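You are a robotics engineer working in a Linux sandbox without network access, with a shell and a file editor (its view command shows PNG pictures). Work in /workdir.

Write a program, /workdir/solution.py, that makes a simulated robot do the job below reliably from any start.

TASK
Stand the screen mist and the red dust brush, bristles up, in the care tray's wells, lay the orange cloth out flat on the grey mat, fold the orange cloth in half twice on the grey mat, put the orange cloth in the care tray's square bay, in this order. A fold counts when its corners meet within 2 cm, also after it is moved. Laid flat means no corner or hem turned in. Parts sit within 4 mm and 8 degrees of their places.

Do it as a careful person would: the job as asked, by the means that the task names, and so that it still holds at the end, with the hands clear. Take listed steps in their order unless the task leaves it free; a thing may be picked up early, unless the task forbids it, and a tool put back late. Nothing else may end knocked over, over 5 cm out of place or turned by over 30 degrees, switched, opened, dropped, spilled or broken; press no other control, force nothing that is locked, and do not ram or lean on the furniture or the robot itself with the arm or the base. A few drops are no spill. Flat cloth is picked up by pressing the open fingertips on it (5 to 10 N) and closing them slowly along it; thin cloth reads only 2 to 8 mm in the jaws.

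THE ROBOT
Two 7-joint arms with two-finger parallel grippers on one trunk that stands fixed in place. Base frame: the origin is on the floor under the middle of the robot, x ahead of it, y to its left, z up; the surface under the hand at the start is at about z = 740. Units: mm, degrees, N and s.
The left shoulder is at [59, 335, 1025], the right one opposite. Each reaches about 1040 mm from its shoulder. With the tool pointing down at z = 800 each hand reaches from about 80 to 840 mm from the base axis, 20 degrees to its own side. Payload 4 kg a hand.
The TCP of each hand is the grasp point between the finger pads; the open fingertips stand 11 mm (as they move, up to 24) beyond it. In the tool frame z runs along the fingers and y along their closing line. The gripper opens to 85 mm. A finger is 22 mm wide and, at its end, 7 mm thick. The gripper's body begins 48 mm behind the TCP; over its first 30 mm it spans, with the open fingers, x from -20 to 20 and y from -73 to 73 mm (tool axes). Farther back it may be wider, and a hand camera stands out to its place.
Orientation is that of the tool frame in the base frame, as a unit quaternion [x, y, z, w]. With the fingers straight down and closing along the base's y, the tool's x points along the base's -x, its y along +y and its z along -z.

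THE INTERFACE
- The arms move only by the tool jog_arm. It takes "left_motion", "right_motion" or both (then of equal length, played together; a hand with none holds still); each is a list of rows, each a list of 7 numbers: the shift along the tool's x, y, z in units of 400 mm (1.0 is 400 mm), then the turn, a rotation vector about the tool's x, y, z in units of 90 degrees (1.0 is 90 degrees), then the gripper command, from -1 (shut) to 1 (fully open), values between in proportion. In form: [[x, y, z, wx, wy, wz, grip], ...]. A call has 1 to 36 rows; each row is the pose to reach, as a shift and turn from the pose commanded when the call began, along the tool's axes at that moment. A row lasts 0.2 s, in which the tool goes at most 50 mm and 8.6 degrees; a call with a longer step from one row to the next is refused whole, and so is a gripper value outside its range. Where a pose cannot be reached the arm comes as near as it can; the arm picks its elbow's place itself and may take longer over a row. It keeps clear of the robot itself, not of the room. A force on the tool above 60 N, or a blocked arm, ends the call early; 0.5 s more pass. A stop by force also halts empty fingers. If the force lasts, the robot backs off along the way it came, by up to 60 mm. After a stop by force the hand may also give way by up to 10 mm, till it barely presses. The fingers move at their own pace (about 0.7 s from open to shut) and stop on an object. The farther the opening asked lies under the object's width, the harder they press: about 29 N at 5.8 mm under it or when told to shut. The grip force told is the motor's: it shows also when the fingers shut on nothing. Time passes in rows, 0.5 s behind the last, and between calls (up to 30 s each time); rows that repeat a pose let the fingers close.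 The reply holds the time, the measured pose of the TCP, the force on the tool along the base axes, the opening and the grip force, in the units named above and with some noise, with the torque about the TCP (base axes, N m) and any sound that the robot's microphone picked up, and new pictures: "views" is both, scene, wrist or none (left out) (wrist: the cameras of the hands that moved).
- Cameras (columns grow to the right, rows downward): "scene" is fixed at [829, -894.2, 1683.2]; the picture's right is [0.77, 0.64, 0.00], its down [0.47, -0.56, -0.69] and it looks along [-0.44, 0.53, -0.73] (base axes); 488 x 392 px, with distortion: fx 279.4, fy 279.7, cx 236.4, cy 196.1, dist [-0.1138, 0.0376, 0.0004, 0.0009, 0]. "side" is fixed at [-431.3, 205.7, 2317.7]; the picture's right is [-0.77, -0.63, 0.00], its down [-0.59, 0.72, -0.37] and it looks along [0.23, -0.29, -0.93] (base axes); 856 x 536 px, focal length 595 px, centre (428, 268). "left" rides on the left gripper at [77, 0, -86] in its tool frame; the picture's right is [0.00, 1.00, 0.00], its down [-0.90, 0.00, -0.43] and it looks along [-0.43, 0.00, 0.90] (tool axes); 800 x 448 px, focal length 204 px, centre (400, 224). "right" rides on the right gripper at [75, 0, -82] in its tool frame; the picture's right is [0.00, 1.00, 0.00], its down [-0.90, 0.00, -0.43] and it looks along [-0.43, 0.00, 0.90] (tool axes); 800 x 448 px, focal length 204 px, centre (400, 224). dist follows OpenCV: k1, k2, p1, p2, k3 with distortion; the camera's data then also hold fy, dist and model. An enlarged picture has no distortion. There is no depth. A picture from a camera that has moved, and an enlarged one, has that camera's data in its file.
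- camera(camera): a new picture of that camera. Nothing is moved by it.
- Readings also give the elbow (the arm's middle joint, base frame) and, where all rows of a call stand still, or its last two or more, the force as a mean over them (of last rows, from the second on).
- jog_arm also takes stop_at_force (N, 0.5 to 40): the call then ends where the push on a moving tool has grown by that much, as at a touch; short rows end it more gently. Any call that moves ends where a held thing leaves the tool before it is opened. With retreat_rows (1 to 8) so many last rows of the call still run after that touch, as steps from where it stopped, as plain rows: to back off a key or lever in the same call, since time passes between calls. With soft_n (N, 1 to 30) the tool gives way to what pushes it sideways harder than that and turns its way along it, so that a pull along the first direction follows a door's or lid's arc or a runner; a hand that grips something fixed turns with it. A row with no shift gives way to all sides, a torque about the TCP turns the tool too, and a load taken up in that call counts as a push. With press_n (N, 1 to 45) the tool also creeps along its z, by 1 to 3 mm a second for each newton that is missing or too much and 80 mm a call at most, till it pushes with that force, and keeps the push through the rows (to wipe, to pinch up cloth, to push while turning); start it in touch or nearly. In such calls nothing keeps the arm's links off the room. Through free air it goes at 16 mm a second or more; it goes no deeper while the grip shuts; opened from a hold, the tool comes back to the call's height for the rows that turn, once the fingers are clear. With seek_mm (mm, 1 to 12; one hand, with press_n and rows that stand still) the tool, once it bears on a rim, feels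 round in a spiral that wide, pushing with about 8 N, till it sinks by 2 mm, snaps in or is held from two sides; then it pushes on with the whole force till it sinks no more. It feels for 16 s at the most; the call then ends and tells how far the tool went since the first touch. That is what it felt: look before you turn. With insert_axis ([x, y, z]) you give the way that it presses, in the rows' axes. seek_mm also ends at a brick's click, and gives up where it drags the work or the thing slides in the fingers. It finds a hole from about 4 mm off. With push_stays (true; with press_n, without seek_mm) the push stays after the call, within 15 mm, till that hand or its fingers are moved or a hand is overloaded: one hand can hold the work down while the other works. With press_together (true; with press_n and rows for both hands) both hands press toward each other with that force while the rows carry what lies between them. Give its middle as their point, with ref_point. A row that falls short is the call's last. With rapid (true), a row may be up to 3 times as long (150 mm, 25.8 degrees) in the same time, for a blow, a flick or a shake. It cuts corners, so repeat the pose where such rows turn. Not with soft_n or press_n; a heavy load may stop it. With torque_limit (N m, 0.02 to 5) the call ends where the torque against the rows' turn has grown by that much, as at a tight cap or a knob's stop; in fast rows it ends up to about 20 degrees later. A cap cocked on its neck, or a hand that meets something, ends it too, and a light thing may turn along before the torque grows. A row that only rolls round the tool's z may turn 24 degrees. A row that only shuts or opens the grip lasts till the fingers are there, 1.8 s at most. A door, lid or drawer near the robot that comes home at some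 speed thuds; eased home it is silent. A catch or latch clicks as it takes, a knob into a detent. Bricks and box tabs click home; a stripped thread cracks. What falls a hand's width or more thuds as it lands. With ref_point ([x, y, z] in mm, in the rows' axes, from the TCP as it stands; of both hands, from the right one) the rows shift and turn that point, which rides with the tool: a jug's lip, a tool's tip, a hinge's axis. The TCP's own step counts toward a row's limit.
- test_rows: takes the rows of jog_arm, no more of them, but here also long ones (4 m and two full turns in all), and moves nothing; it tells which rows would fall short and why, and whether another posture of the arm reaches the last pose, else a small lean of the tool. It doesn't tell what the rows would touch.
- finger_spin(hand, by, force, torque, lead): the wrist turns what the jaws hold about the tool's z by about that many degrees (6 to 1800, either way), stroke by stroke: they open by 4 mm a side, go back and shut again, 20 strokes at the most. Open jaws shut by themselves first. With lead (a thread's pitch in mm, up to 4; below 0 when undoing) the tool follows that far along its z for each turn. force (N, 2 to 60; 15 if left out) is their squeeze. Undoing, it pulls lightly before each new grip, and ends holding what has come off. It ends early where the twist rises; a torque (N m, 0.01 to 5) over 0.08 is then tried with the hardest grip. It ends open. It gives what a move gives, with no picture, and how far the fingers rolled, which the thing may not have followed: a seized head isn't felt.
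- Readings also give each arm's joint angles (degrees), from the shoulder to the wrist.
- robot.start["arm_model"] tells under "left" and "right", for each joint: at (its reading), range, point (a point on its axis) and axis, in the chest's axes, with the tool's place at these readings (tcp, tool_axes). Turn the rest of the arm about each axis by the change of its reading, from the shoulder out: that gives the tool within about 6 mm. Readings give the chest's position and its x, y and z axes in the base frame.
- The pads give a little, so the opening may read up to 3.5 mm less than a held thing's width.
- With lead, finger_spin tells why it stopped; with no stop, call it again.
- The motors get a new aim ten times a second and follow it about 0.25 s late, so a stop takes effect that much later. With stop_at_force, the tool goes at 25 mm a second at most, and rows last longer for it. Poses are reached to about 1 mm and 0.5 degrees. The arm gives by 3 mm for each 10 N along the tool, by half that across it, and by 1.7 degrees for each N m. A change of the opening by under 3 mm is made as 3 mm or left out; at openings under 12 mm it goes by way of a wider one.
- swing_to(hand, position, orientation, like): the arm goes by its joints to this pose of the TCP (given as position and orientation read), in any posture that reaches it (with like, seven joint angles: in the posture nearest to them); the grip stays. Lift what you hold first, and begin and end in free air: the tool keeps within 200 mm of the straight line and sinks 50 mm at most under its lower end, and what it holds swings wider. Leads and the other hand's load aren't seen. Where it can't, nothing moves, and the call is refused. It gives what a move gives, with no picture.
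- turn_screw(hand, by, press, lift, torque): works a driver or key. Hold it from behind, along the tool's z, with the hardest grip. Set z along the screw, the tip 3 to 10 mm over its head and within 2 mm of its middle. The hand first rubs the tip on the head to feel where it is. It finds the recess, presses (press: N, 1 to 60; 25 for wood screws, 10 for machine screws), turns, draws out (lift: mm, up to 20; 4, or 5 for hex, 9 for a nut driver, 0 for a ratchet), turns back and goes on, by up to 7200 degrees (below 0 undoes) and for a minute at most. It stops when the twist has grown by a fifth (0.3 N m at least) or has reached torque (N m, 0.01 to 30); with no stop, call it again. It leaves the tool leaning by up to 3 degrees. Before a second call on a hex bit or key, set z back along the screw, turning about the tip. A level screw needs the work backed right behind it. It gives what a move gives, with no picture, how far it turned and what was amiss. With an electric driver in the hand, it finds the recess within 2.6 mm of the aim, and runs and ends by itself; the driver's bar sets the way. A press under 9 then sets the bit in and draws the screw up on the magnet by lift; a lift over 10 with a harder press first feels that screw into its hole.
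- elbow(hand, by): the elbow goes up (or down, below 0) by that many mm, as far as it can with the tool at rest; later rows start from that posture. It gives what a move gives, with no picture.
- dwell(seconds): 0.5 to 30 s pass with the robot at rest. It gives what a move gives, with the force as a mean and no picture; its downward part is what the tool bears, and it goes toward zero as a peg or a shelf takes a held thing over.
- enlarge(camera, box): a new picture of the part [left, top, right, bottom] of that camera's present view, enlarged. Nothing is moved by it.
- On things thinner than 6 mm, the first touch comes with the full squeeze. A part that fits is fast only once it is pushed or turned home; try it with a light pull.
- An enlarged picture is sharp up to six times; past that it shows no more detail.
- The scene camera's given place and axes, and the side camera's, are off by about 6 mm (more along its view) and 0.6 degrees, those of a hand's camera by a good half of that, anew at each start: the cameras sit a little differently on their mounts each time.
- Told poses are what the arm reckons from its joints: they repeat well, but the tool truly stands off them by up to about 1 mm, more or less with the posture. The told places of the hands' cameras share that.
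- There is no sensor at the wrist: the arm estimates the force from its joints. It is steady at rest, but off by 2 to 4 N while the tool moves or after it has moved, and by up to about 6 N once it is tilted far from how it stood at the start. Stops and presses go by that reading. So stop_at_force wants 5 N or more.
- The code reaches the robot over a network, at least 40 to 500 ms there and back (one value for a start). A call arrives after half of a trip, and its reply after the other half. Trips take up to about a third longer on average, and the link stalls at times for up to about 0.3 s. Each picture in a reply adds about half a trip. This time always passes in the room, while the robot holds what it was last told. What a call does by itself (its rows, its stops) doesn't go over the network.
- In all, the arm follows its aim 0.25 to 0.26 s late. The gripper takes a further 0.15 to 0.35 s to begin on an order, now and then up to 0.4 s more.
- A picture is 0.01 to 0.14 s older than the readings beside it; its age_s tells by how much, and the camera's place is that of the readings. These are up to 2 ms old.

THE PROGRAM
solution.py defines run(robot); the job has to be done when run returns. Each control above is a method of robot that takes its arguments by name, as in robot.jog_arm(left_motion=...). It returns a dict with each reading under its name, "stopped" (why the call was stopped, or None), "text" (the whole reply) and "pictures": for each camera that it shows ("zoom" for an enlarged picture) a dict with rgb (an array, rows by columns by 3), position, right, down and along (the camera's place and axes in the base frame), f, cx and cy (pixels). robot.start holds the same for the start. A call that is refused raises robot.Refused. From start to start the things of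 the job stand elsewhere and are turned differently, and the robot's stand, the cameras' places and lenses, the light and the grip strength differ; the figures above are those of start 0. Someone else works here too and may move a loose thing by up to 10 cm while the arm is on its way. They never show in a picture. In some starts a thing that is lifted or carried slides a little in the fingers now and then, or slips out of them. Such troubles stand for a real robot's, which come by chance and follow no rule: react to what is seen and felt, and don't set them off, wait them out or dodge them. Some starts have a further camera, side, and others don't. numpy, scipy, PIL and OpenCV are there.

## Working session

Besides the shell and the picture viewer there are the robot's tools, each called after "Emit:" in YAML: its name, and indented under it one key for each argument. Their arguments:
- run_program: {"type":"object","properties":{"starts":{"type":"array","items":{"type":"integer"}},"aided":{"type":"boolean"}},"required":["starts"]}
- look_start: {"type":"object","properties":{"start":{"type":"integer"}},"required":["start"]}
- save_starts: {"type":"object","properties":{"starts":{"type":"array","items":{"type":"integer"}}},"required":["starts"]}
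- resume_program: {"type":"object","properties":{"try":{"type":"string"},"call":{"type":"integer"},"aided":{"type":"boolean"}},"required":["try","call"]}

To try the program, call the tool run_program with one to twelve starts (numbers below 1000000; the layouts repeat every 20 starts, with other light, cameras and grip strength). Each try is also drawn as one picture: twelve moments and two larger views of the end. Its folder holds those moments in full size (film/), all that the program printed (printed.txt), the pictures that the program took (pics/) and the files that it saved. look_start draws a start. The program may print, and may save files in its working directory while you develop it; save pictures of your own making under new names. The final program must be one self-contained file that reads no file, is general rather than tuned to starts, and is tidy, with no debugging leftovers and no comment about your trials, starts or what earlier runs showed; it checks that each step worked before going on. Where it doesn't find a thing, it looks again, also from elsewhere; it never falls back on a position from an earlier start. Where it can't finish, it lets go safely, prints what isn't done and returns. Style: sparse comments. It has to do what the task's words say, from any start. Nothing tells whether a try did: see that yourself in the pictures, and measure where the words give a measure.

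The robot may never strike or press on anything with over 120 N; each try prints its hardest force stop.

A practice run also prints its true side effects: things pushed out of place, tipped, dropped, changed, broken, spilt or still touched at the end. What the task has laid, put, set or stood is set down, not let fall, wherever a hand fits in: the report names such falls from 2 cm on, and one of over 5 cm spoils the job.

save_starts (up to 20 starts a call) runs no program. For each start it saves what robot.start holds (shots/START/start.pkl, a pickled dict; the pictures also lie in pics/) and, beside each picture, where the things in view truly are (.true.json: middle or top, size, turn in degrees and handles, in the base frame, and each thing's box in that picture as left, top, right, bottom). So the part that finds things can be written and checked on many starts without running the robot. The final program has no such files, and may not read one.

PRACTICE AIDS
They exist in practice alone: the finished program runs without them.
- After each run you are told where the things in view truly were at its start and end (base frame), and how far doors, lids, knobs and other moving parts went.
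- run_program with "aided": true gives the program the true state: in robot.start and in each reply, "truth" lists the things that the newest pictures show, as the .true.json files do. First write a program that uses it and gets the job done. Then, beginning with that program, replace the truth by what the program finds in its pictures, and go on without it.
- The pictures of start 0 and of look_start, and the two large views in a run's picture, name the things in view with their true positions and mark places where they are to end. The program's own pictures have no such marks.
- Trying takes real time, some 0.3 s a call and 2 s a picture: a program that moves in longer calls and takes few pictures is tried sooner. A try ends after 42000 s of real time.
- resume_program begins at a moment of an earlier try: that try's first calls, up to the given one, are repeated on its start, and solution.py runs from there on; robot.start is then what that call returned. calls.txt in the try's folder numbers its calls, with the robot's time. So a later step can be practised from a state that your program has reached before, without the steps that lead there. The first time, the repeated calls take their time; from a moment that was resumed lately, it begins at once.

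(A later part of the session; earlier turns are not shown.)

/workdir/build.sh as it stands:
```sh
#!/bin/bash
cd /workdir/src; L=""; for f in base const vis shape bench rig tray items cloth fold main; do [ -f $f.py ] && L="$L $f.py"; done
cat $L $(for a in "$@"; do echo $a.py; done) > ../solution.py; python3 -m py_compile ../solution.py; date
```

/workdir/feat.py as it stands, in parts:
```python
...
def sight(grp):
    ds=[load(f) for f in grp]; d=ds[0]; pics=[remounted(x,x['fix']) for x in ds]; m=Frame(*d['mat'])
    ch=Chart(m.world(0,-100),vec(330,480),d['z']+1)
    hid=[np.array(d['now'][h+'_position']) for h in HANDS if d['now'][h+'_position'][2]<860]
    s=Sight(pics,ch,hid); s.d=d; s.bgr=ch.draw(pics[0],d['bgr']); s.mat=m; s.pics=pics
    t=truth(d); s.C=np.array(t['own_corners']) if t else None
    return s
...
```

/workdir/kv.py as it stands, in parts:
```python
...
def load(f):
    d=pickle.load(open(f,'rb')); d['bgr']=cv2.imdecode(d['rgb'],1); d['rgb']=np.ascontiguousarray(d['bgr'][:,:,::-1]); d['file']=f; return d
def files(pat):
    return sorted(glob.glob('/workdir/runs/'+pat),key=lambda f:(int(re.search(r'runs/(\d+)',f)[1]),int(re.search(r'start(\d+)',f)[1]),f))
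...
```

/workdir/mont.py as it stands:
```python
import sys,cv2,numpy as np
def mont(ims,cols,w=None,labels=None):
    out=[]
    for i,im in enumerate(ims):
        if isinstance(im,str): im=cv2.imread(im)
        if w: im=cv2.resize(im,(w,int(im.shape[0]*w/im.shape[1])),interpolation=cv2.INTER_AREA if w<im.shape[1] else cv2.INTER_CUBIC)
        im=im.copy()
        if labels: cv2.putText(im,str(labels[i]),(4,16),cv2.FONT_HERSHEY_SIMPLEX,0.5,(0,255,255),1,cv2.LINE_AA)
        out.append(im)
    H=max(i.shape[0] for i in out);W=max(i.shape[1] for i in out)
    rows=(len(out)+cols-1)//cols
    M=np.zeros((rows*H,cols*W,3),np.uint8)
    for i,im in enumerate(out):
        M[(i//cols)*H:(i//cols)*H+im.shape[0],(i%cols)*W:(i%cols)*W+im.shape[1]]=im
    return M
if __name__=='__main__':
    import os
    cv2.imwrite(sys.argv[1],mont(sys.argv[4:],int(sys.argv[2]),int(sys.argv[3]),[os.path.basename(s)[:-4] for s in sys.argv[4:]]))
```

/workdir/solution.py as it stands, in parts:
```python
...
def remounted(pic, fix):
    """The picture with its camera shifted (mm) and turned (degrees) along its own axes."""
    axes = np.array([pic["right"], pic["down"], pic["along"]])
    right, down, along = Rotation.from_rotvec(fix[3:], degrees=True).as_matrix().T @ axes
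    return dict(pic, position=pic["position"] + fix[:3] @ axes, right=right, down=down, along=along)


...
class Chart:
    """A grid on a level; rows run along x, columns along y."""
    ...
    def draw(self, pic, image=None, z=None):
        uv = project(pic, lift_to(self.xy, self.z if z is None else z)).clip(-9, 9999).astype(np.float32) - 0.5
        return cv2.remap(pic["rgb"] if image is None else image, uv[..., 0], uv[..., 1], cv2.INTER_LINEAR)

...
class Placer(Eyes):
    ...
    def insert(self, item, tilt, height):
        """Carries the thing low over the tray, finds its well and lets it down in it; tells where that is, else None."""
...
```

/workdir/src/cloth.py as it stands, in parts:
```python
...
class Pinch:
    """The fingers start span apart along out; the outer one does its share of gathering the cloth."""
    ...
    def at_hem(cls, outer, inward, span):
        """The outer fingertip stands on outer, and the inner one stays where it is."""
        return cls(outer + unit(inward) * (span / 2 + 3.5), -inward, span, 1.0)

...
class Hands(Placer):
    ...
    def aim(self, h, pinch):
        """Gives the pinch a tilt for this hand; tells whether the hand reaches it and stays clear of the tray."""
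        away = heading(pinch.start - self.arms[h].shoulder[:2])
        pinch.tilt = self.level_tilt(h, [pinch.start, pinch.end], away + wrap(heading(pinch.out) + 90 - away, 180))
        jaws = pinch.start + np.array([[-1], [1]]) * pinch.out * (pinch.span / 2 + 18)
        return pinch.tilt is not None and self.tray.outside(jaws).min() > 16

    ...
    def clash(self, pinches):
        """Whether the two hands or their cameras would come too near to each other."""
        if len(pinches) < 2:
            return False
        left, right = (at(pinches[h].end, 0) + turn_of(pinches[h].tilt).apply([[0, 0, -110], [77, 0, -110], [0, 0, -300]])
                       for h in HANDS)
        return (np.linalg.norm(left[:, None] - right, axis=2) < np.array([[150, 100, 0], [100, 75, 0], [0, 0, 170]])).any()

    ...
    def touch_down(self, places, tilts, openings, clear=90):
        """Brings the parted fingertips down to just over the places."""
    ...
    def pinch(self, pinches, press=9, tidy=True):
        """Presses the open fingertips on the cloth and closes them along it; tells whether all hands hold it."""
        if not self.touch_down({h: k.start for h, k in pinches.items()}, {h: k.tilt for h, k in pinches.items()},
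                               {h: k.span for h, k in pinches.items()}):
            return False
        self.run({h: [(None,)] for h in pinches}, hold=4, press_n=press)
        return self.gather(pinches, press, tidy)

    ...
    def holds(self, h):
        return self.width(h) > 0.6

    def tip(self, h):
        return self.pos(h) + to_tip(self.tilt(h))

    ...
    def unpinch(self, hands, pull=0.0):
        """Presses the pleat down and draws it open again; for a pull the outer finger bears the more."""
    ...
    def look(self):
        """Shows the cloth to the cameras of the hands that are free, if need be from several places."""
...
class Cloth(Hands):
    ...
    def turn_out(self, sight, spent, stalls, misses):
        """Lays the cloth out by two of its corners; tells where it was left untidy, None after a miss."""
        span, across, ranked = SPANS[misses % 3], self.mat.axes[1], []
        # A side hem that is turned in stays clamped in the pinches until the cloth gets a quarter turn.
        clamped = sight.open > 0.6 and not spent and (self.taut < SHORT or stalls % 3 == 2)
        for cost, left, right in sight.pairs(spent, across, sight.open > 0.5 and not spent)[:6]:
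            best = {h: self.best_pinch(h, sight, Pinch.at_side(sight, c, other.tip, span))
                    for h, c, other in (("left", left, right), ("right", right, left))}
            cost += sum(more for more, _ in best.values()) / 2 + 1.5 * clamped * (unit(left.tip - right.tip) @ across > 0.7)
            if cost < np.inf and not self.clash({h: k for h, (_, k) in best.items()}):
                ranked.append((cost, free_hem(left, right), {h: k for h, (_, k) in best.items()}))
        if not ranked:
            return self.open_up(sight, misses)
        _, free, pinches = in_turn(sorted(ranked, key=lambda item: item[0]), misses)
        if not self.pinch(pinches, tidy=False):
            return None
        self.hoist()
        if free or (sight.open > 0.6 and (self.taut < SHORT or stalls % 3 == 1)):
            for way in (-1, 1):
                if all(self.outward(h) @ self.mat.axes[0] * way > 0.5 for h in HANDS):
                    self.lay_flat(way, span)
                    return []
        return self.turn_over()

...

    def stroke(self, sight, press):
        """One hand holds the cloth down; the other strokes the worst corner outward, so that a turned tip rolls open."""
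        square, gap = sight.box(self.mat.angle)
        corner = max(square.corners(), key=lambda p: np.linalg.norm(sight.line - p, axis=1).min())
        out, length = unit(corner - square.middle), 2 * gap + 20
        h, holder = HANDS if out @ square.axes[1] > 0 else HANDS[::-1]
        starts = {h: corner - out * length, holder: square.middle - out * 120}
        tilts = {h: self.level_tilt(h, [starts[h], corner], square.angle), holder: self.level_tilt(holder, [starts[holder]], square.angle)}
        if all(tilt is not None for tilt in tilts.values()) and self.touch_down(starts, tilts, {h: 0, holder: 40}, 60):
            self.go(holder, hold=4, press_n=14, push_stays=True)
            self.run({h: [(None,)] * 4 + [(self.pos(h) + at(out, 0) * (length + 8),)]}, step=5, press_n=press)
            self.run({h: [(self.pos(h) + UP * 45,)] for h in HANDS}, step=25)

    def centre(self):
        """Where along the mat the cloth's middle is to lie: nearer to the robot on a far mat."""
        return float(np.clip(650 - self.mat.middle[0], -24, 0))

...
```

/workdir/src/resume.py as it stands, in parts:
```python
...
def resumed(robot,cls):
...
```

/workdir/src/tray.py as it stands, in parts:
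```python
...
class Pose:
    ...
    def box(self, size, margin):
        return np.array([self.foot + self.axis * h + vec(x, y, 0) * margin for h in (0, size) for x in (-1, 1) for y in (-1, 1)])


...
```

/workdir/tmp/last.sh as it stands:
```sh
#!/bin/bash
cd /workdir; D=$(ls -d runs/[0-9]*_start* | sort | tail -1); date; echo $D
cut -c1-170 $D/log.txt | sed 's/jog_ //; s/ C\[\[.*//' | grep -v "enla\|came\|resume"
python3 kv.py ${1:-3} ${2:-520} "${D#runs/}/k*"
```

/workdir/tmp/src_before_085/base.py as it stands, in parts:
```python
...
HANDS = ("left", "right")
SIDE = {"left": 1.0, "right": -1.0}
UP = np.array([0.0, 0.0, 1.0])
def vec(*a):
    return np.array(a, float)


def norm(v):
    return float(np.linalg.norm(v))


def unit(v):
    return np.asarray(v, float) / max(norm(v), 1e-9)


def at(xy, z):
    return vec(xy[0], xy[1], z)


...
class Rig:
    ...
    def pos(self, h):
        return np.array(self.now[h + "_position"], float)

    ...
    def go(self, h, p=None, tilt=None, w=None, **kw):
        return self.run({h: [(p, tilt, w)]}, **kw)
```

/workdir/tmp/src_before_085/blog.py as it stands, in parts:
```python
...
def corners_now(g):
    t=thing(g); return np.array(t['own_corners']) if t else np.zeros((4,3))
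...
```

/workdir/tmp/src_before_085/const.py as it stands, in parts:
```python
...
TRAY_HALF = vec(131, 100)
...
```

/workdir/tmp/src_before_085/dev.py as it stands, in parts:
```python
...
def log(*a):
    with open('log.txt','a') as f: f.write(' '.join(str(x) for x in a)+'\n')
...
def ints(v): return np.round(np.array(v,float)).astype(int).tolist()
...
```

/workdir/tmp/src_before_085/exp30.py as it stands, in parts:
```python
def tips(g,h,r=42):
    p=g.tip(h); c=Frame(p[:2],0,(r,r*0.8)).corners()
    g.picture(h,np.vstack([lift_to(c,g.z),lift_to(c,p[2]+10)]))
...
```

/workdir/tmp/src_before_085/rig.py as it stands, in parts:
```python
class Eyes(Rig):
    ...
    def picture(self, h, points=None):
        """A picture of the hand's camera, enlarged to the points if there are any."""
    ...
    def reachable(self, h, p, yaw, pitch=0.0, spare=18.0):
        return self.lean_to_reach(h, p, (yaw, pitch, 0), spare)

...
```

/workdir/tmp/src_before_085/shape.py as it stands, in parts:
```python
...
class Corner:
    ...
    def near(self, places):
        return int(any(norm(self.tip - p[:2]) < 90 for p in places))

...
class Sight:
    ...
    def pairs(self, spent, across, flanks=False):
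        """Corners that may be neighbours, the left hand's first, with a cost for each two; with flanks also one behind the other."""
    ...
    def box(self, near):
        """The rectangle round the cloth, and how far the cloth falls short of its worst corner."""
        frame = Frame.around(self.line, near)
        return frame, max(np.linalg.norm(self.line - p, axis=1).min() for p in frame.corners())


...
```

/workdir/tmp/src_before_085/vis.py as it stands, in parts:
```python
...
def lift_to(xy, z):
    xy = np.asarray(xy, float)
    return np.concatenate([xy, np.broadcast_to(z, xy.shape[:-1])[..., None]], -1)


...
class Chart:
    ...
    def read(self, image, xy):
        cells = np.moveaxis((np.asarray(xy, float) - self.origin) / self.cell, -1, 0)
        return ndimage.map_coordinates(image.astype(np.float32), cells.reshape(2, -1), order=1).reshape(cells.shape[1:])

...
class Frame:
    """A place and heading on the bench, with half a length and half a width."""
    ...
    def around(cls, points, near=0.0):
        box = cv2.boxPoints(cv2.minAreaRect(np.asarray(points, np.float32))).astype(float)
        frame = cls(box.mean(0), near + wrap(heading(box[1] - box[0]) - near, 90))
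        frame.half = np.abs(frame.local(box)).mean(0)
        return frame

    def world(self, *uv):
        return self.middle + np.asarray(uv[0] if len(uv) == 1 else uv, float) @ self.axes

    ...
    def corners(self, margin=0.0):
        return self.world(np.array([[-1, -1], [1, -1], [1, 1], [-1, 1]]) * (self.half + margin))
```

View /workdir/tmp/a.png

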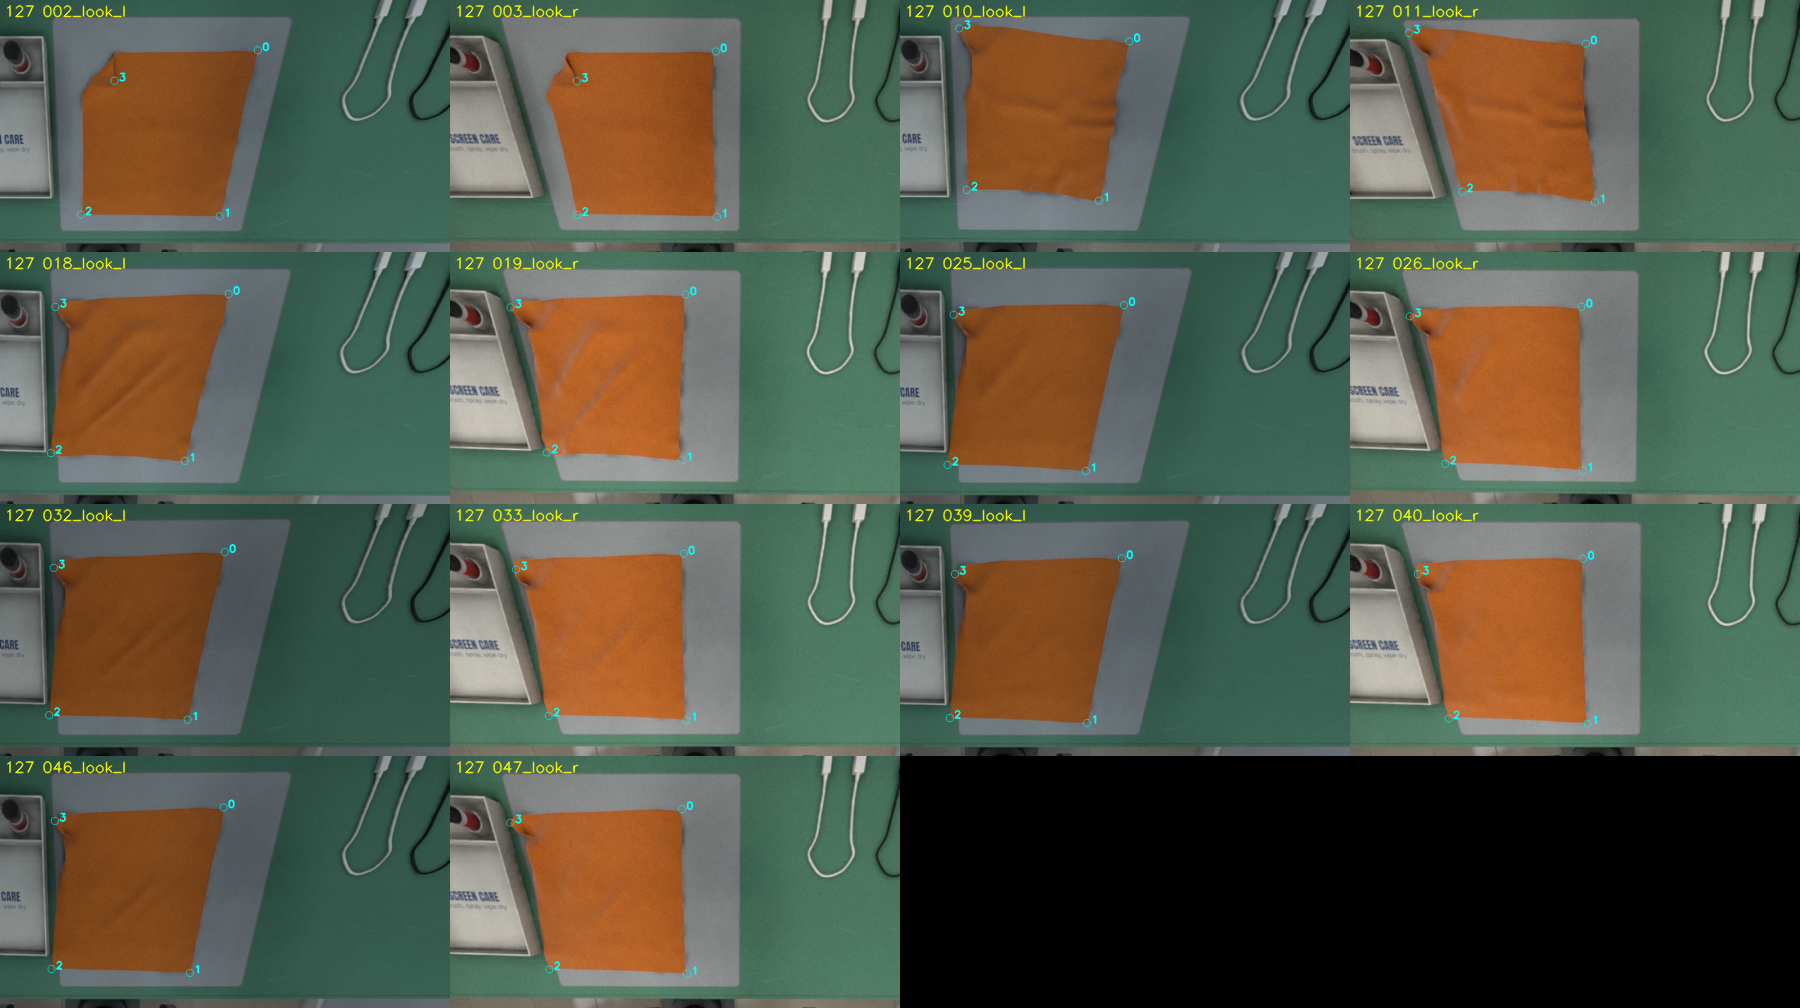

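```bash
cd /workdir && cat > src/exp44.py <<'E'

def run(robot):
    g=resumed(robot,Folder)
    g.tray=Frame(g.mat.world(20,310),0,TRAY_HALF)
    s=g.look(); c=corners_now(g)
    g.picture('left',lift_to(Frame(c[3]+vec(20,25,0),0,(60,60)).corners(),g.z)); g.picture('right',lift_to(Frame(c[3]+vec(20,25,0),0,(60,60)).corners(),g.z))
    sq,gap=s.box(0); corner=sq.world(sq.half); out=unit(corner-sq.middle)
    ks={'left':Pinch.at_hem(corner-out*(gap+8),-out,51),'right':Pinch.at_hem(sq.world(-sq.half)+out*7,out,51)}
    for h in HANDS: log(g.aim(h,ks[h]))
    if not g.pinch(ks,tidy=False): return
    tips(g,'left',70)
    for f in(6,8,8):
        across=g.tip('left')-g.tip('right')
        g.run({h:[(g.pos(h)+SIDE[h]*unit(across)*35,)] for h in HANDS},step=2,stop_at_force=f); log('TAUT',norm(g.tip('left')-g.tip('right')))
        if not all(g.holds(h) for h in HANDS): break
    tips(g,'left',70)
    g.run({h:[(g.pos(h)-SIDE[h]*unit(across)*6,)] for h in HANDS},step=5)
    g.unpinch(HANDS,12); s=g.look(); c=corners_now(g)
    g.picture('left',lift_to(Frame(c[3],0,(70,70)).corners(),g.z)); g.picture('right',lift_to(Frame(c[3],0,(70,70)).corners(),g.z))
E
./build.sh dev blog resume exp44 guard
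```

```text
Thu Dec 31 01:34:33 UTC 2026
```

Emit:
resume_program:
  try: "084_start127"
  call: 181
  aided: true

```text
start 127: the program ran to its end; ended at 380 s after 25 calls; force stops 0; side effects: none; picture: runs/087_start127/film.png
truly, at the start (base frame, mm): screen mist middle [444.0, 254.0, 785.0], turned 36.0 degrees; red dust brush middle [468.0, 188.0, 768.0], turned 24.0 degrees; orange cloth middle [524.0, -261.0, 758.0], its own corners [[550.0, -269.0, 749.0], [546.0, -350.0, 741.0], [525.0, -241.0, 768.0], [588.0, -169.0, 741.0]], 29% lying open; grey mat top [618.0, -45.0, 740.0], turned -90.0 degrees; care tray's square bay top [607.0, 265.0, 744.0], turned -90.0 degrees; care tray middle [638.0, 265.0, 755.0], turned -90.0 degrees
truly, at the end (base frame, mm): screen mist middle [737.0, 323.0, 789.0], turned 36.0 degrees; red dust brush middle [737.0, 208.0, 772.0], turned 24.0 degrees; orange cloth middle [520.0, -146.0, 748.0], its own corners [[679.0, -251.0, 741.0], [425.0, -235.0, 741.0], [452.0, 27.0, 741.0], [533.0, -161.0, 741.0]], 58% lying open; grey mat top [618.0, -45.0, 740.0], turned -90.0 degrees; care tray's square bay top [607.0, 265.0, 744.0], turned -90.0 degrees; care tray middle [638.0, 265.0, 755.0], turned -90.0 degrees; white charging lead middle [717.0, -410.0, 742.0]
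```

```bash
cd /workdir && tmp/last.sh 4 450
```

```text
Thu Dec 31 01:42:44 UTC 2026
runs/087_start127
#1 342.3s/7 look<_lk | l [527,95,1060] [0,8,0] w85.2 F[-1,1,0] | r [528,-235,1060] [0,8,0] w85.2 F[0,0,0]
OPEN 96/100 box [-5, 0] 0 [148.1, 150.2] gap 44.0 fill 0.960
True
True
   PINCH left start [704, 47] out 44 span 51 share 1.0 tilt [-45, 0, 0]
   PINCH right start [488, -168] out -135 span 51 share 1.0 tilt [-45, 0, 0]
#6 346.3s/25 touch_down<pinch | l [703,47,810] [-45,0,0] w51.2 F[-1,0,-1] | r [487,-168,810] [-45,0,0] w51.2 F[-1,-1,1]
#7 347.6s/33 touch_down<pinch | l [705,48,765] [-45,0,0] w51.2 F[-1,1,2] | r [487,-168,764] [-45,0,0] w51.2 F[1,-1,1]
#8 349.2s/48 pinch | l [706,48,762] [-45,0,1] w52.0 F[-2,1,8] T0.26 r0.6 | r [488,-167,762] [-45,0,0] w51.5 F[-2,-1,9] T-0.01 r0.0
#9 352.8s/98 gather<pinch | l [690,31,765] [-45,1,1] w1.2 F[2,3,8] T0.20 r0.8 | r [505,-150,765] [-45,0,0] w2.0 F[-3,-2,7] T-0.13 r-0.0
#10 354.2s/121 gather<pinch | l [687,30,776] [-45,0,0] w1.2 F[-2,1,0] | r [506,-149,782] [-45,0,0] w2.0 F[0,0,-1]
>> pinch True
#12 359.1s/188 run | l [711,55,776] [-45,0,0] w1.2 F[-1,1,1] | r [481,-174,783] [-45,0,0] w2.0 F[1,1,0]
TAUT 324.05767949056184
#13 363.4s/254 run | l [736,78,775] [-45,0,0] w1.2 F[-4,-2,0] | r [457,-198,784] [-45,0,0] w2.0 F[2,4,0]
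TAUT 393.1470491195447
#14 365.6s/281 run | l [748,90,775] [-45,0,0] w0.0 F[-2,0,0] | r [445,-210,783] [-45,0,0] w2.0 F[1,0,0]
TAUT 426.57677231879916
#16 367.2s/301 run | l [744,86,775] [-45,0,0] w0.0 F[-1,2,0] | r [449,-206,784] [-45,0,0] w2.0 F[0,0,0]
#17 368.3s/317 unpinch | l [744,85,768] [-45,0,-2] w0.0 F[-1,2,0] | r [449,-206,766] [-45,0,2] w2.0 F[0,0,1]
#18 369.8s/339 unpinch | l [743,86,764] [-45,0,-2] w0.0 F[-2,1,4] T0.01 r-2.3 | r [449,-206,766] [-45,0,2] w2.0 F[-2,0,5] T0.02 r2.3
#19 372.3s/365 unpinch | l [754,100,763] [-45,0,-1] w31.5 F[2,6,5] T-0.07 r-1.4 | r [438,-217,765] [-45,0,2] w32.0 F[1,1,3] T-0.16 r2.5
#20 374.8s/378 unpinch | l [751,97,781] [-45,0,-2] w56.5 F[1,0,-2] | r [438,-217,794] [-45,0,2] w55.5 F[0,0,-1]
#21 378.2s/387 look<_lk | l [526,96,1060] [0,8,0] w85.2 F[-1,-1,0] | r [526,-235,1060] [0,8,0] w85.2 F[-1,0,1]
OPEN 53/57 box [-104, -120] -44 [176.4, 108.9] gap 97.7 fill 0.623
```

View /workdir/tmp/a.png

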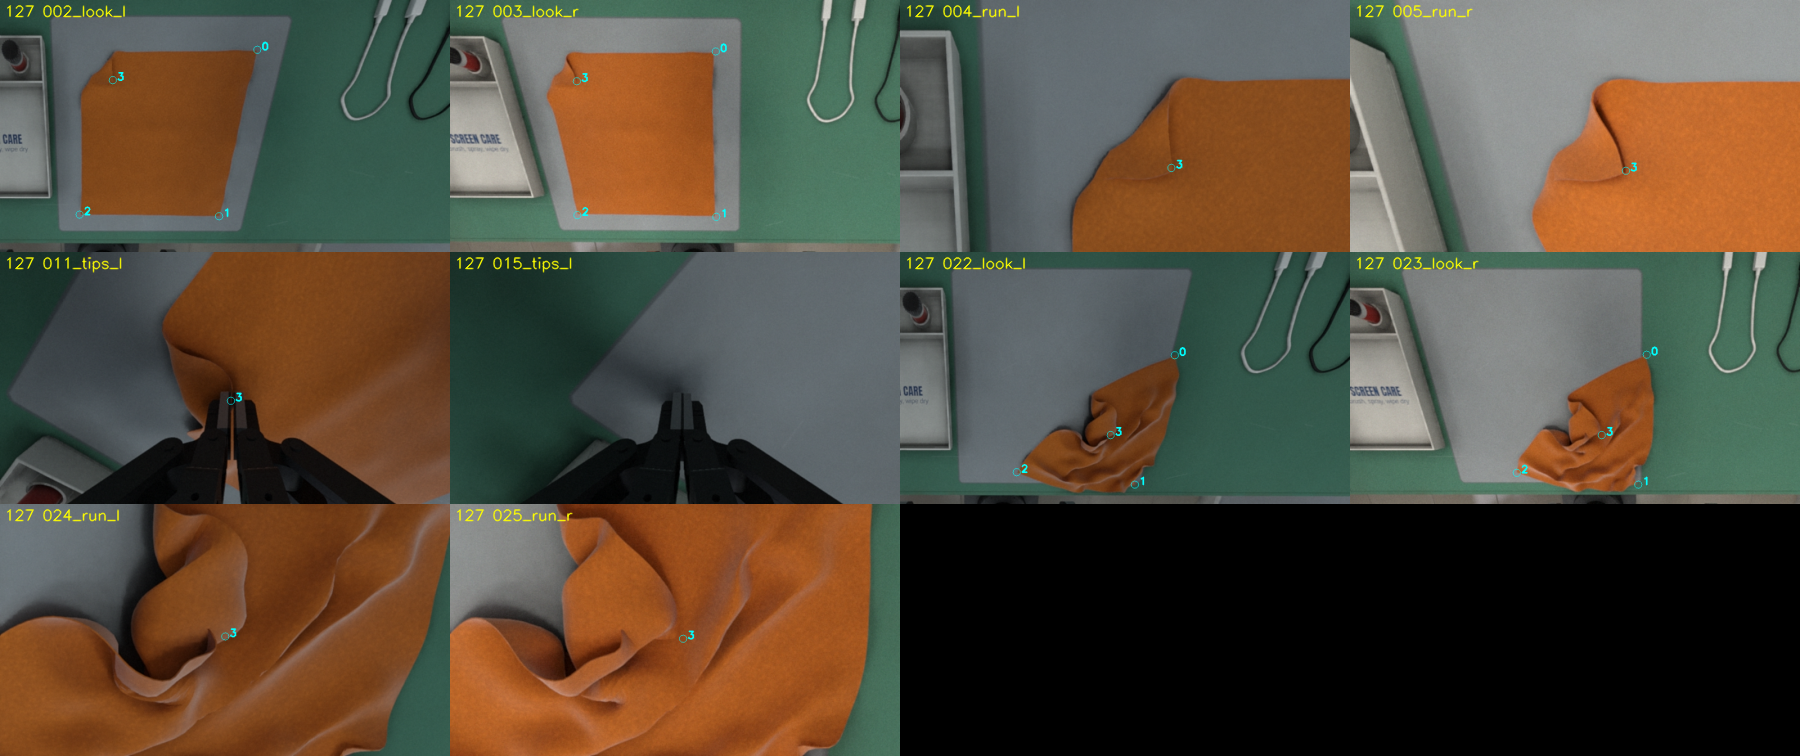

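```bash
cd /workdir && python3 - <<'E'
p='src/cloth.py'; s=open(p).read()
a=s.index("    def stroke("); b=s.index("    def centre(self)")
open('tmp/stroke.txt','w').write(s[a:b])
s=s[:a]+s[b:]
s=s.replace('''        for cost, left, right in sight.pairs(spent, across, sight.open > 0.5 and not spent)[:6]:
''','''        # A corner that stays turned in while it hangs has to be taken itself.
        stubborn = [sight.worst_corner(self.mat.angle)] if sight.open > 0.88 and stalls else []
        for cost, left, right in sight.pairs(spent, across, sight.open > 0.5 and not spent)[:8]:
''')
s=s.replace('''            if cost < np.inf and not self.clash({h: k for h, (_, k) in best.items()}):''','''            cost -= 4 * (left.near(stubborn) or right.near(stubborn))
            if cost < np.inf and not self.clash({h: k for h, (_, k) in best.items()}):''')
s=s.replace("if free or (sight.open > 0.6 and","if free or stubborn or (sight.open > 0.6 and")
open(p,'w').write(s)
p='src/shape.py'; s=open(p).read()
s=s.replace('''        return frame, max(np.linalg.norm(self.line - p, axis=1).min() for p in frame.corners())
''','''        return frame, max(map(self.short_of, frame.corners()))

    def short_of(self, xy):
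        return np.linalg.norm(self.line - xy, axis=1).min()

    def worst_corner(self, near):
        return max(Frame.around(self.line, near).corners(), key=self.short_of)
''')
open(p,'w').write(s)
E
cat > src/exp44.py <<'E'

def run(robot):
    g=resumed(robot,Folder)
    g.tray=Frame(g.mat.world(20,310),0,TRAY_HALF)
    s=g.look()
    for i in range(2):
        log('PAIRS',[(round(c,1),ints(a.tip),ints(b.tip)) for c,a,b in s.pairs([],g.mat.axes[1],True)])
        r=g.turn_out(s,[],1+i,0); s=g.look()
        if r or s.box(0)[1]<20: break
    c=corners_now(g)
    g.picture('left',lift_to(Frame(c[3],0,(70,70)).corners(),g.z)); g.picture('right',lift_to(Frame(c[3],0,(70,70)).corners(),g.z))
E
./build.sh dev blog resume exp44 guard
```

```text
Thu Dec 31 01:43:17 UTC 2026
```

Emit:
resume_program:
  try: "084_start127"
  call: 181
  aided: true

```text
start 127: the program ran to its end; ended at 419 s after 39 calls; force stops 0; side effects: none; picture: runs/088_start127/film.png
truly, at the start (base frame, mm): screen mist middle [444.0, 254.0, 785.0], turned 36.0 degrees; red dust brush middle [468.0, 188.0, 768.0], turned 24.0 degrees; orange cloth middle [524.0, -261.0, 758.0], its own corners [[550.0, -269.0, 749.0], [546.0, -350.0, 741.0], [525.0, -241.0, 768.0], [588.0, -169.0, 741.0]], 29% lying open; grey mat top [618.0, -45.0, 740.0], turned -90.0 degrees; care tray's square bay top [607.0, 265.0, 744.0], turned -90.0 degrees; care tray middle [638.0, 265.0, 755.0], turned -90.0 degrees
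truly, at the end (base frame, mm): screen mist middle [737.0, 323.0, 789.0], turned 36.0 degrees; red dust brush middle [737.0, 208.0, 772.0], turned 24.0 degrees; orange cloth middle [618.0, -49.0, 742.0], its own corners [[495.0, -213.0, 741.0], [459.0, 84.0, 741.0], [757.0, 100.0, 741.0], [764.0, -157.0, 754.0]], 91% lying open; grey mat top [618.0, -45.0, 740.0], turned -90.0 degrees; care tray's square bay top [607.0, 265.0, 744.0], turned -90.0 degrees; care tray middle [638.0, 265.0, 755.0], turned -90.0 degrees; white charging lead middle [717.0, -410.0, 742.0]
```

```bash
cd /workdir && tmp/last.sh 4 450
```

```text
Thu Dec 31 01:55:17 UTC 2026
runs/088_start127
#1 342.3s/3 look<_lk | l [527,95,1060] [0,8,0] w85.2 F[-2,1,0] | r [528,-235,1059] [0,8,0] w85.2 F[-1,-1,0]
OPEN 96/100 box [-5, 0] 0 [148.1, 150.2] gap 44.2 fill 0.960
PAIRS [(np.float64(0.6), [758, -195], [463, -190]), (np.float64(0.6), [466, 105], [463, -190]), (np.float64(2.8), [756, 47], [758, -195]), (np.float64(3.1), [466, 105], [
   PINCH left start [731, 56] out -43 span 51.0 share 1.0 tilt [46, 6, 0]
   PINCH right start [724, -185] out 0 span 51.0 share 1.0 tilt [90, 0, 0]
#4 347.5s/14 touch_down<pinch | l [738,62,812] [46,6,0] w51.2 F[0,2,0] | r [723,-185,811] [90,0,0] w51.2 F[-1,-1,0]
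#5 349.5s/22 touch_down<pinch | l [737,63,766] [46,6,0] w51.2 F[-1,0,1] | r [724,-186,764] [90,0,0] w51.2 F[-1,0,0]
#6 351.2s/34 pinch<turn_out | l [738,63,763] [46,6,0] w51.5 F[-2,1,9] T-0.03 r0.0 | r [724,-186,762] [90,0,0] w51.5 F[-3,-1,9] T-0.00 r-0.2
#7 354.3s/63 gather<pinch | l [722,79,767] [46,6,-1] w1.2 F[1,-2,9] T-0.13 r-0.7 | r [704,-185,766] [91,0,-1] w2.0 F[6,2,8] T-0.01 r-1.1
#8 355.6s/74 gather<pinch | l [719,81,779] [46,6,0] w1.2 F[-2,-1,0] | r [698,-185,776] [91,0,0] w2.0 F[0,2,-1]
>> pinch True
#9 358.7s/98 carry<hoist | l [506,85,1079] [49,0,0] w1.2 F[0,1,0] | r [507,-176,1079] [94,0,0] w2.0 F[0,-1,1]
#10 360.8s/113 stretch<hoist | l [506,92,1079] [49,0,0] w1.2 F[0,-3,-1] | r [507,-183,1079] [94,0,0] w2.0 F[0,1,-1]
>> stretch 275.62
#11 363.1s/130 carry<lay_flat | l [375,89,1042] [90,0,0] w1.2 F[1,0,0] | r [377,-179,1042] [90,0,0] w2.0 F[0,1,0]
#12 368.0s/178 carry<lay_flat | l [688,90,779] [90,0,0] w1.2 F[-1,0,0] | r [689,-180,779] [90,0,0] w2.0 F[0,-1,2]
#13 368.9s/189 carry<lay_flat | l [684,89,770] [90,0,0] w1.2 F[1,1,0] | r [688,-181,777] [90,0,-1] w2.0 F[1,-3,11]
#14 370.0s/202 unpinch<lay_flat | l [684,89,766] [90,0,3] w1.2 F[-3,0,0] | r [686,-178,766] [90,0,2] w2.0 F[-1,1,11]
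#15 371.5s/219 unpinch<lay_flat | l [684,89,766] [90,0,2] w1.2 F[-5,0,5] T-0.19 r2.4 | r [686,-178,766] [90,0,2] w2.0 F[0,2,5] T-0.16 r2.3
#16 374.8s/260 unpinch<lay_flat | l [729,89,759] [90,0,3] w56.8 F[-5,0,3] T-0.31 r2.7 | r [730,-178,760] [90,0,2] w57.2 F[-2,0,4] T-0.02 r2.3
#17 376.0s/273 unpinch<lay_flat | l [730,90,787] [90,0,3] w56.5 F[-1,0,0] | r [730,-178,787] [90,0,2] w56.5 F[0,0,-1]
>> lay_flat None
WAY 1
#18 379.6s/283 look<_lk | l [526,94,1060] [0,8,0] w85.2 F[-1,1,0] | r [528,-234,1061] [0,8,0] w85.2 F[0,-1,0]
OPEN 88/92 box [-30, -5] 6 [145.7, 148.6] gap 31.7 fill 0.910
PAIRS [(np.float64(0.7), [432, 83], [460, -211]), (np.float64(0.8), [748, -176], [460, -211]), (np.float64(1.7), [432, 83], [706, 86]), (np.float64(1.8), [706, 86], [748,
   PINCH left start [443, 51] out 91 span 51.0 share 1.0 tilt [1, 0, 0]
   PINCH right start [696, 48] out 99 span 51.0 share 1.0 tilt [10, 8, 0]
#21 383.4s/297 touch_down<pinch | l [443,50,810] [1,0,0] w51.2 F[0,1,1] | r [706,50,814] [10,8,0] w51.2 F[0,0,2]
#22 384.8s/306 touch_down<pinch | l [443,51,764] [1,0,0] w51.2 F[-1,0,1] | r [703,49,764] [10,8,0] w51.2 F[0,0,2]
#23 386.5s/321 pinch<turn_out | l [443,50,762] [1,0,0] w51.5 F[-2,1,9] T-0.03 r-0.1 | r [703,50,763] [10,8,0] w52.0 F[-3,-2,9] T0.26 r0.0
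#24 389.6s/366 gather<pinch | l [445,28,765] [2,0,0] w2.0 F[-2,7,9] T-0.17 r0.1 | r [706,29,767] [10,8,0] w1.5 F[-3,4,9] T0.06 r0.2
#25 391.7s/392 gather<pinch | l [443,25,780] [1,0,0] w2.0 F[-2,0,-2] | r [708,24,780] [10,8,0] w1.5 F[-1,0,0]
>> pinch True
#26 395.6s/445 carry<hoist | l [508,84,1079] [-88,0,0] w2.0 F[-2,1,1] | r [505,-175,1078] [-80,0,0] w1.5 F[0,1,0]
#27 398.4s/478 stretch<hoist | l [508,99,1080] [-88,1,0] w2.0 F[0,-2,1] | r [506,-188,1078] [-79,0,0] w1.5 F[0,3,1]
>> stretch 287.99
#28 400.3s/501 carry<lay_flat | l [375,96,1042] [-90,-1,0] w2.0 F[1,0,-1] | r [376,-185,1042] [-90,0,0] w1.5 F[0,0,0]
#29 404.5s/553 carry<lay_flat | l [688,95,780] [-90,0,0] w2.0 F[-2,-1,0] | r [689,-184,779] [-90,0,0] w1.5 F[0,-1,0]
#30 405.6s/567 carry<lay_flat | l [687,95,777] [-90,0,0] w2.0 F[0,1,9] | r [685,-184,770] [-90,0,0] w1.5 F[1,0,1]
#31 406.8s/578 unpinch<lay_flat | l [686,96,765] [-90,0,-2] w2.0 F[-2,3,7] | r [684,-184,767] [-90,0,-3] w1.5 F[0,1,2]
#32 408.3s/597 unpinch<lay_flat | l [686,96,765] [-90,0,-2] w2.0 F[-1,2,5] T0.29 r-1.9 | r [685,-184,767] [-90,0,-3] w1.5 F[0,0,5] T-0.04 r-2.5
#33 412.4s/633 unpinch<lay_flat | l [731,94,760] [-90,0,-2] w57.2 F[-2,2,4] T0.16 r-2.4 | r [731,-184,760] [-90,0,-2] w56.5 F[-2,-1,4] T0.22 r-2.3
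#34 413.5s/640 unpinch<lay_flat | l [730,95,787] [-90,0,-3] w56.5 F[-1,2,0] | r [731,-184,788] [-90,0,-3] w56.0 F[-1,0,-1]
>> lay_flat None
WAY 1
#35 417.2s/647 look<_lk | l [526,94,1059] [0,8,0] w85.2 F[-2,2,1] | r [526,-236,1059] [0,8,0] w85.2 F[0,0,-1]
OPEN 87/91 box [2, -7] 4 [148.5, 148.1] gap 30.9 fill 0.882
```

View /workdir/tmp/a.png

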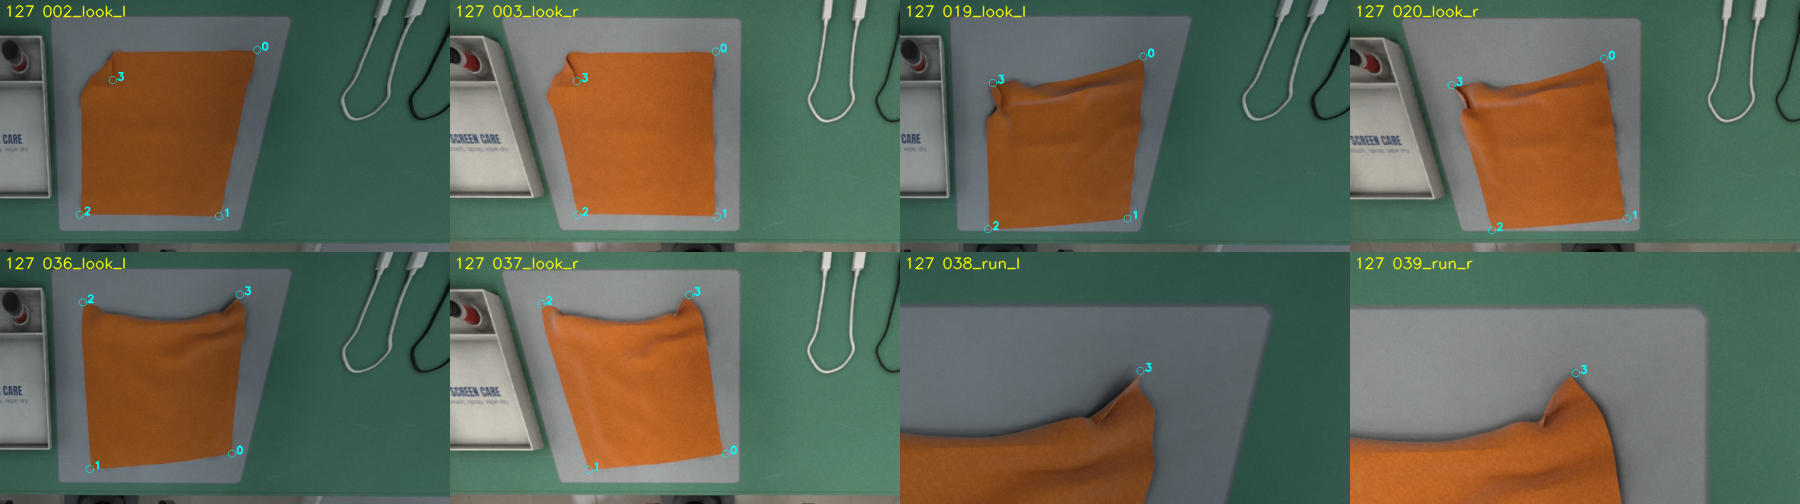

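```bash
cd /workdir && cat > tmp/z.py <<'E'
import sys; sys.path.insert(0,'/workdir')
from kv import *
import solution as S
ims=[]
for pat,c in(('087_start127/k004*',(725,65)),('087_start127/k005*',(725,65)),('088_start127/k038*',(750,-140)),('088_start127/k039*',(750,-140))):
    d=load(files(pat)[0]); pic=S.remounted(d,d['fix']); ch=S.Chart(c,np.array([60.,60.]),d['z']+3,0.2)
    im=ch.draw(pic,d['bgr'])[::-1,::-1].copy(); lab=cv2.cvtColor(im,cv2.COLOR_BGR2GRAY); lab=cv2.createCLAHE(6,(3,3)).apply(lab)
    ims.append(cv2.cvtColor(lab,cv2.COLOR_GRAY2BGR))
cv2.imwrite('/workdir/tmp/a.png',cv2.resize(np.hstack(ims),None,fx=0.75,fy=0.75))
E
python3 tmp/z.py
```

```text
(no output)
```

View /workdir/tmp/a.png

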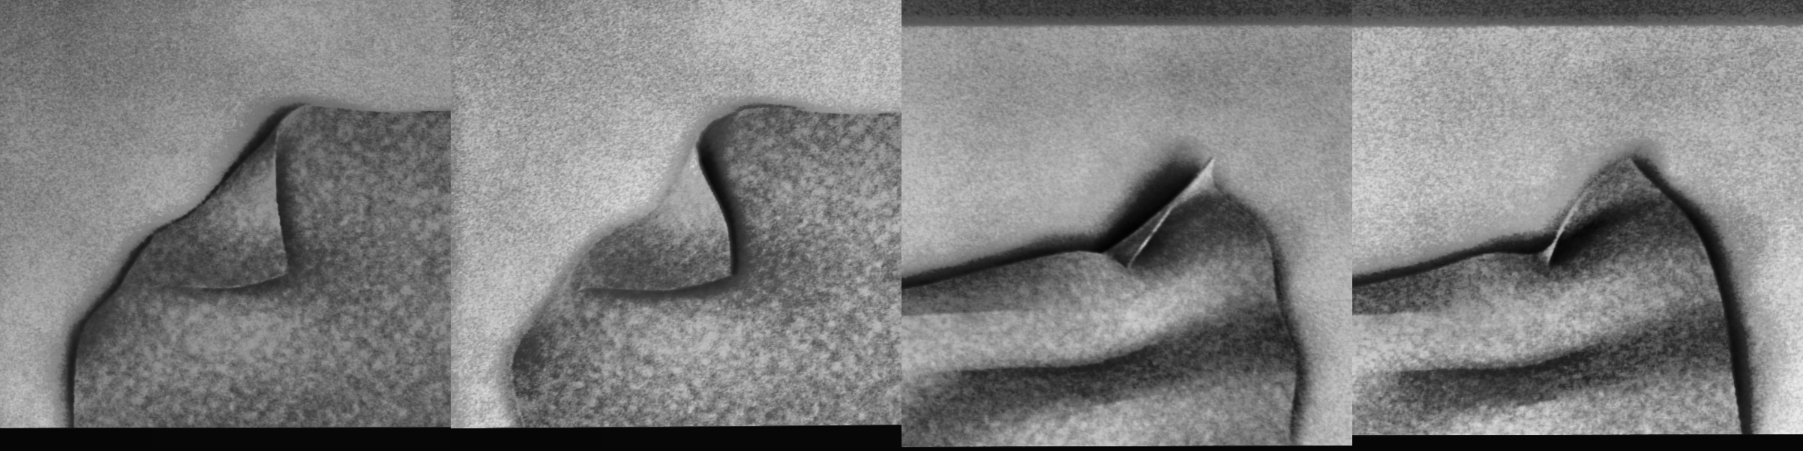

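```bash
cd /workdir && cat > src/exp44.py <<'E'

def run(robot):
    g=resumed(robot,Folder)
    g.tray=Frame(g.mat.world(20,310),0,TRAY_HALF)
    def eye():
        p=at(vec(640,30),g.z+150); g.go('left',p,g.reachable('left',p,0,10),85)
        g.picture('left',lift_to(Frame(vec(725,65),0,(60,60)).corners(),g.z))
    t=vec(0,6,0)
    for xy in(vec(706,88),vec(722,76)):
        g.touch_down({'left':xy},{'left':t},{'left':0},60)
        g.go('left',hold=6,press_n=40)
        g.go('left',g.pos('left')+UP*45,step=15)
        eye()
    s=g.look(); g.turn_out(s,[],0,0); s=g.look(); eye()
E
./build.sh dev blog resume exp44 guard
```

```text
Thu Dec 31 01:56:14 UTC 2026
```

Emit:
resume_program:
  try: "084_start127"
  call: 181
  aided: true

```text
start 127: the program ran to its end; ended at 400 s after 34 calls; force stops 0; side effects: none; picture: runs/089_start127/film.png
truly, at the start (base frame, mm): screen mist middle [444.0, 254.0, 785.0], turned 36.0 degrees; red dust brush middle [468.0, 188.0, 768.0], turned 24.0 degrees; orange cloth middle [524.0, -261.0, 758.0], its own corners [[550.0, -269.0, 749.0], [546.0, -350.0, 741.0], [525.0, -241.0, 768.0], [588.0, -169.0, 741.0]], 29% lying open; grey mat top [618.0, -45.0, 740.0], turned -90.0 degrees; care tray's square bay top [607.0, 265.0, 744.0], turned -90.0 degrees; care tray middle [638.0, 265.0, 755.0], turned -90.0 degrees
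truly, at the end (base frame, mm): screen mist middle [737.0, 323.0, 789.0], turned 36.0 degrees; red dust brush middle [737.0, 208.0, 772.0], turned 24.0 degrees; orange cloth middle [628.0, -46.0, 741.0], its own corners [[777.0, -196.0, 741.0], [479.0, -191.0, 741.0], [478.0, 99.0, 741.0], [726.0, 46.0, 741.0]], 97% lying open; grey mat top [618.0, -45.0, 740.0], turned -90.0 degrees; care tray's square bay top [607.0, 265.0, 744.0], turned -90.0 degrees; care tray middle [638.0, 265.0, 755.0], turned -90.0 degrees; white charging lead middle [717.0, -410.0, 742.0]; microscope work board middle [858.0, -15.0, 511.0], turned -90.0 degrees
```

```bash
cd /workdir && tmp/last.sh 4 450 | grep -v "carry\|unpinch\|touch_down"
```

```text
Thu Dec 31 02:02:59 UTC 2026
runs/089_start127
#3 346.9s/28 run | l [717,86,766] [0,6,0] w0.0 F[-19,7,37] T0.03 r-0.1
#4 348.2s/38 run | l [717,87,782] [0,6,0] w0.0 F[-2,1,0]
#5 349.8s/44 eye | l [640,30,891] [0,10,0] w84.8 F[-2,0,1]
#9 355.7s/69 run | l [733,76,766] [0,6,0] w0.0 F[-18,7,37] T-0.04 r-0.2
#10 357.2s/79 run | l [733,76,781] [0,6,0] w0.0 F[0,0,0]
#11 358.9s/83 eye | l [641,30,891] [0,10,0] w85.2 F[0,1,1]
#13 361.3s/89 look<_lk | l [526,95,1060] [0,8,0] w85.2 F[-2,2,0] | r [528,-235,1060] [0,8,0] w85.2 F[0,-1,0]
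OPEN 96/100 box [-4, 1] 0 [148.2, 149.9] gap 45.1 fill 0.960
   PINCH left start [499, 95] out 178 span 51.0 share 1.0 tilt [-92, 0, 0]
   PINCH right start [498, -182] out 176 span 51.0 share 1.0 tilt [87, 0, 0]
#18 368.7s/118 pinch<turn_out | l [500,95,762] [-92,0,0] w51.5 F[-3,1,10] T0.00 r0.0 | r [498,-182,762] [87,0,0] w51.5 F[-2,-1,9] T0.07 r0.0
#19 372.3s/148 gather<pinch | l [525,93,765] [-92,0,0] w4.0 F[-3,1,7] T0.11 r0.2 | r [520,-183,766] [87,0,0] w2.0 F[-6,0,9] T0.03 r0.3
#20 374.1s/165 gather<pinch | l [524,94,780] [-92,0,0] w2.0 F[-1,0,-1] | r [522,-184,782] [87,0,0] w2.0 F[1,1,0]
>> pinch True
#22 378.4s/200 stretch<hoist | l [506,97,1079] [-91,0,0] w2.0 F[-1,-2,-2] | r [508,-184,1078] [87,0,0] w2.0 F[0,2,1]
>> stretch 281.57
>> lay_flat None
WAY -1
#30 397.4s/332 look<_lk | l [527,94,1060] [0,8,0] w85.2 F[-1,0,2] | r [527,-235,1060] [0,8,0] w85.2 F[0,0,0]
OPEN 94/97 box [10, -1] 0 [148.5, 148.7] gap 40.9 fill 0.949
#33 400.0s/339 eye | l [640,30,890] [0,10,0] w85.2 F[-2,2,1]
```

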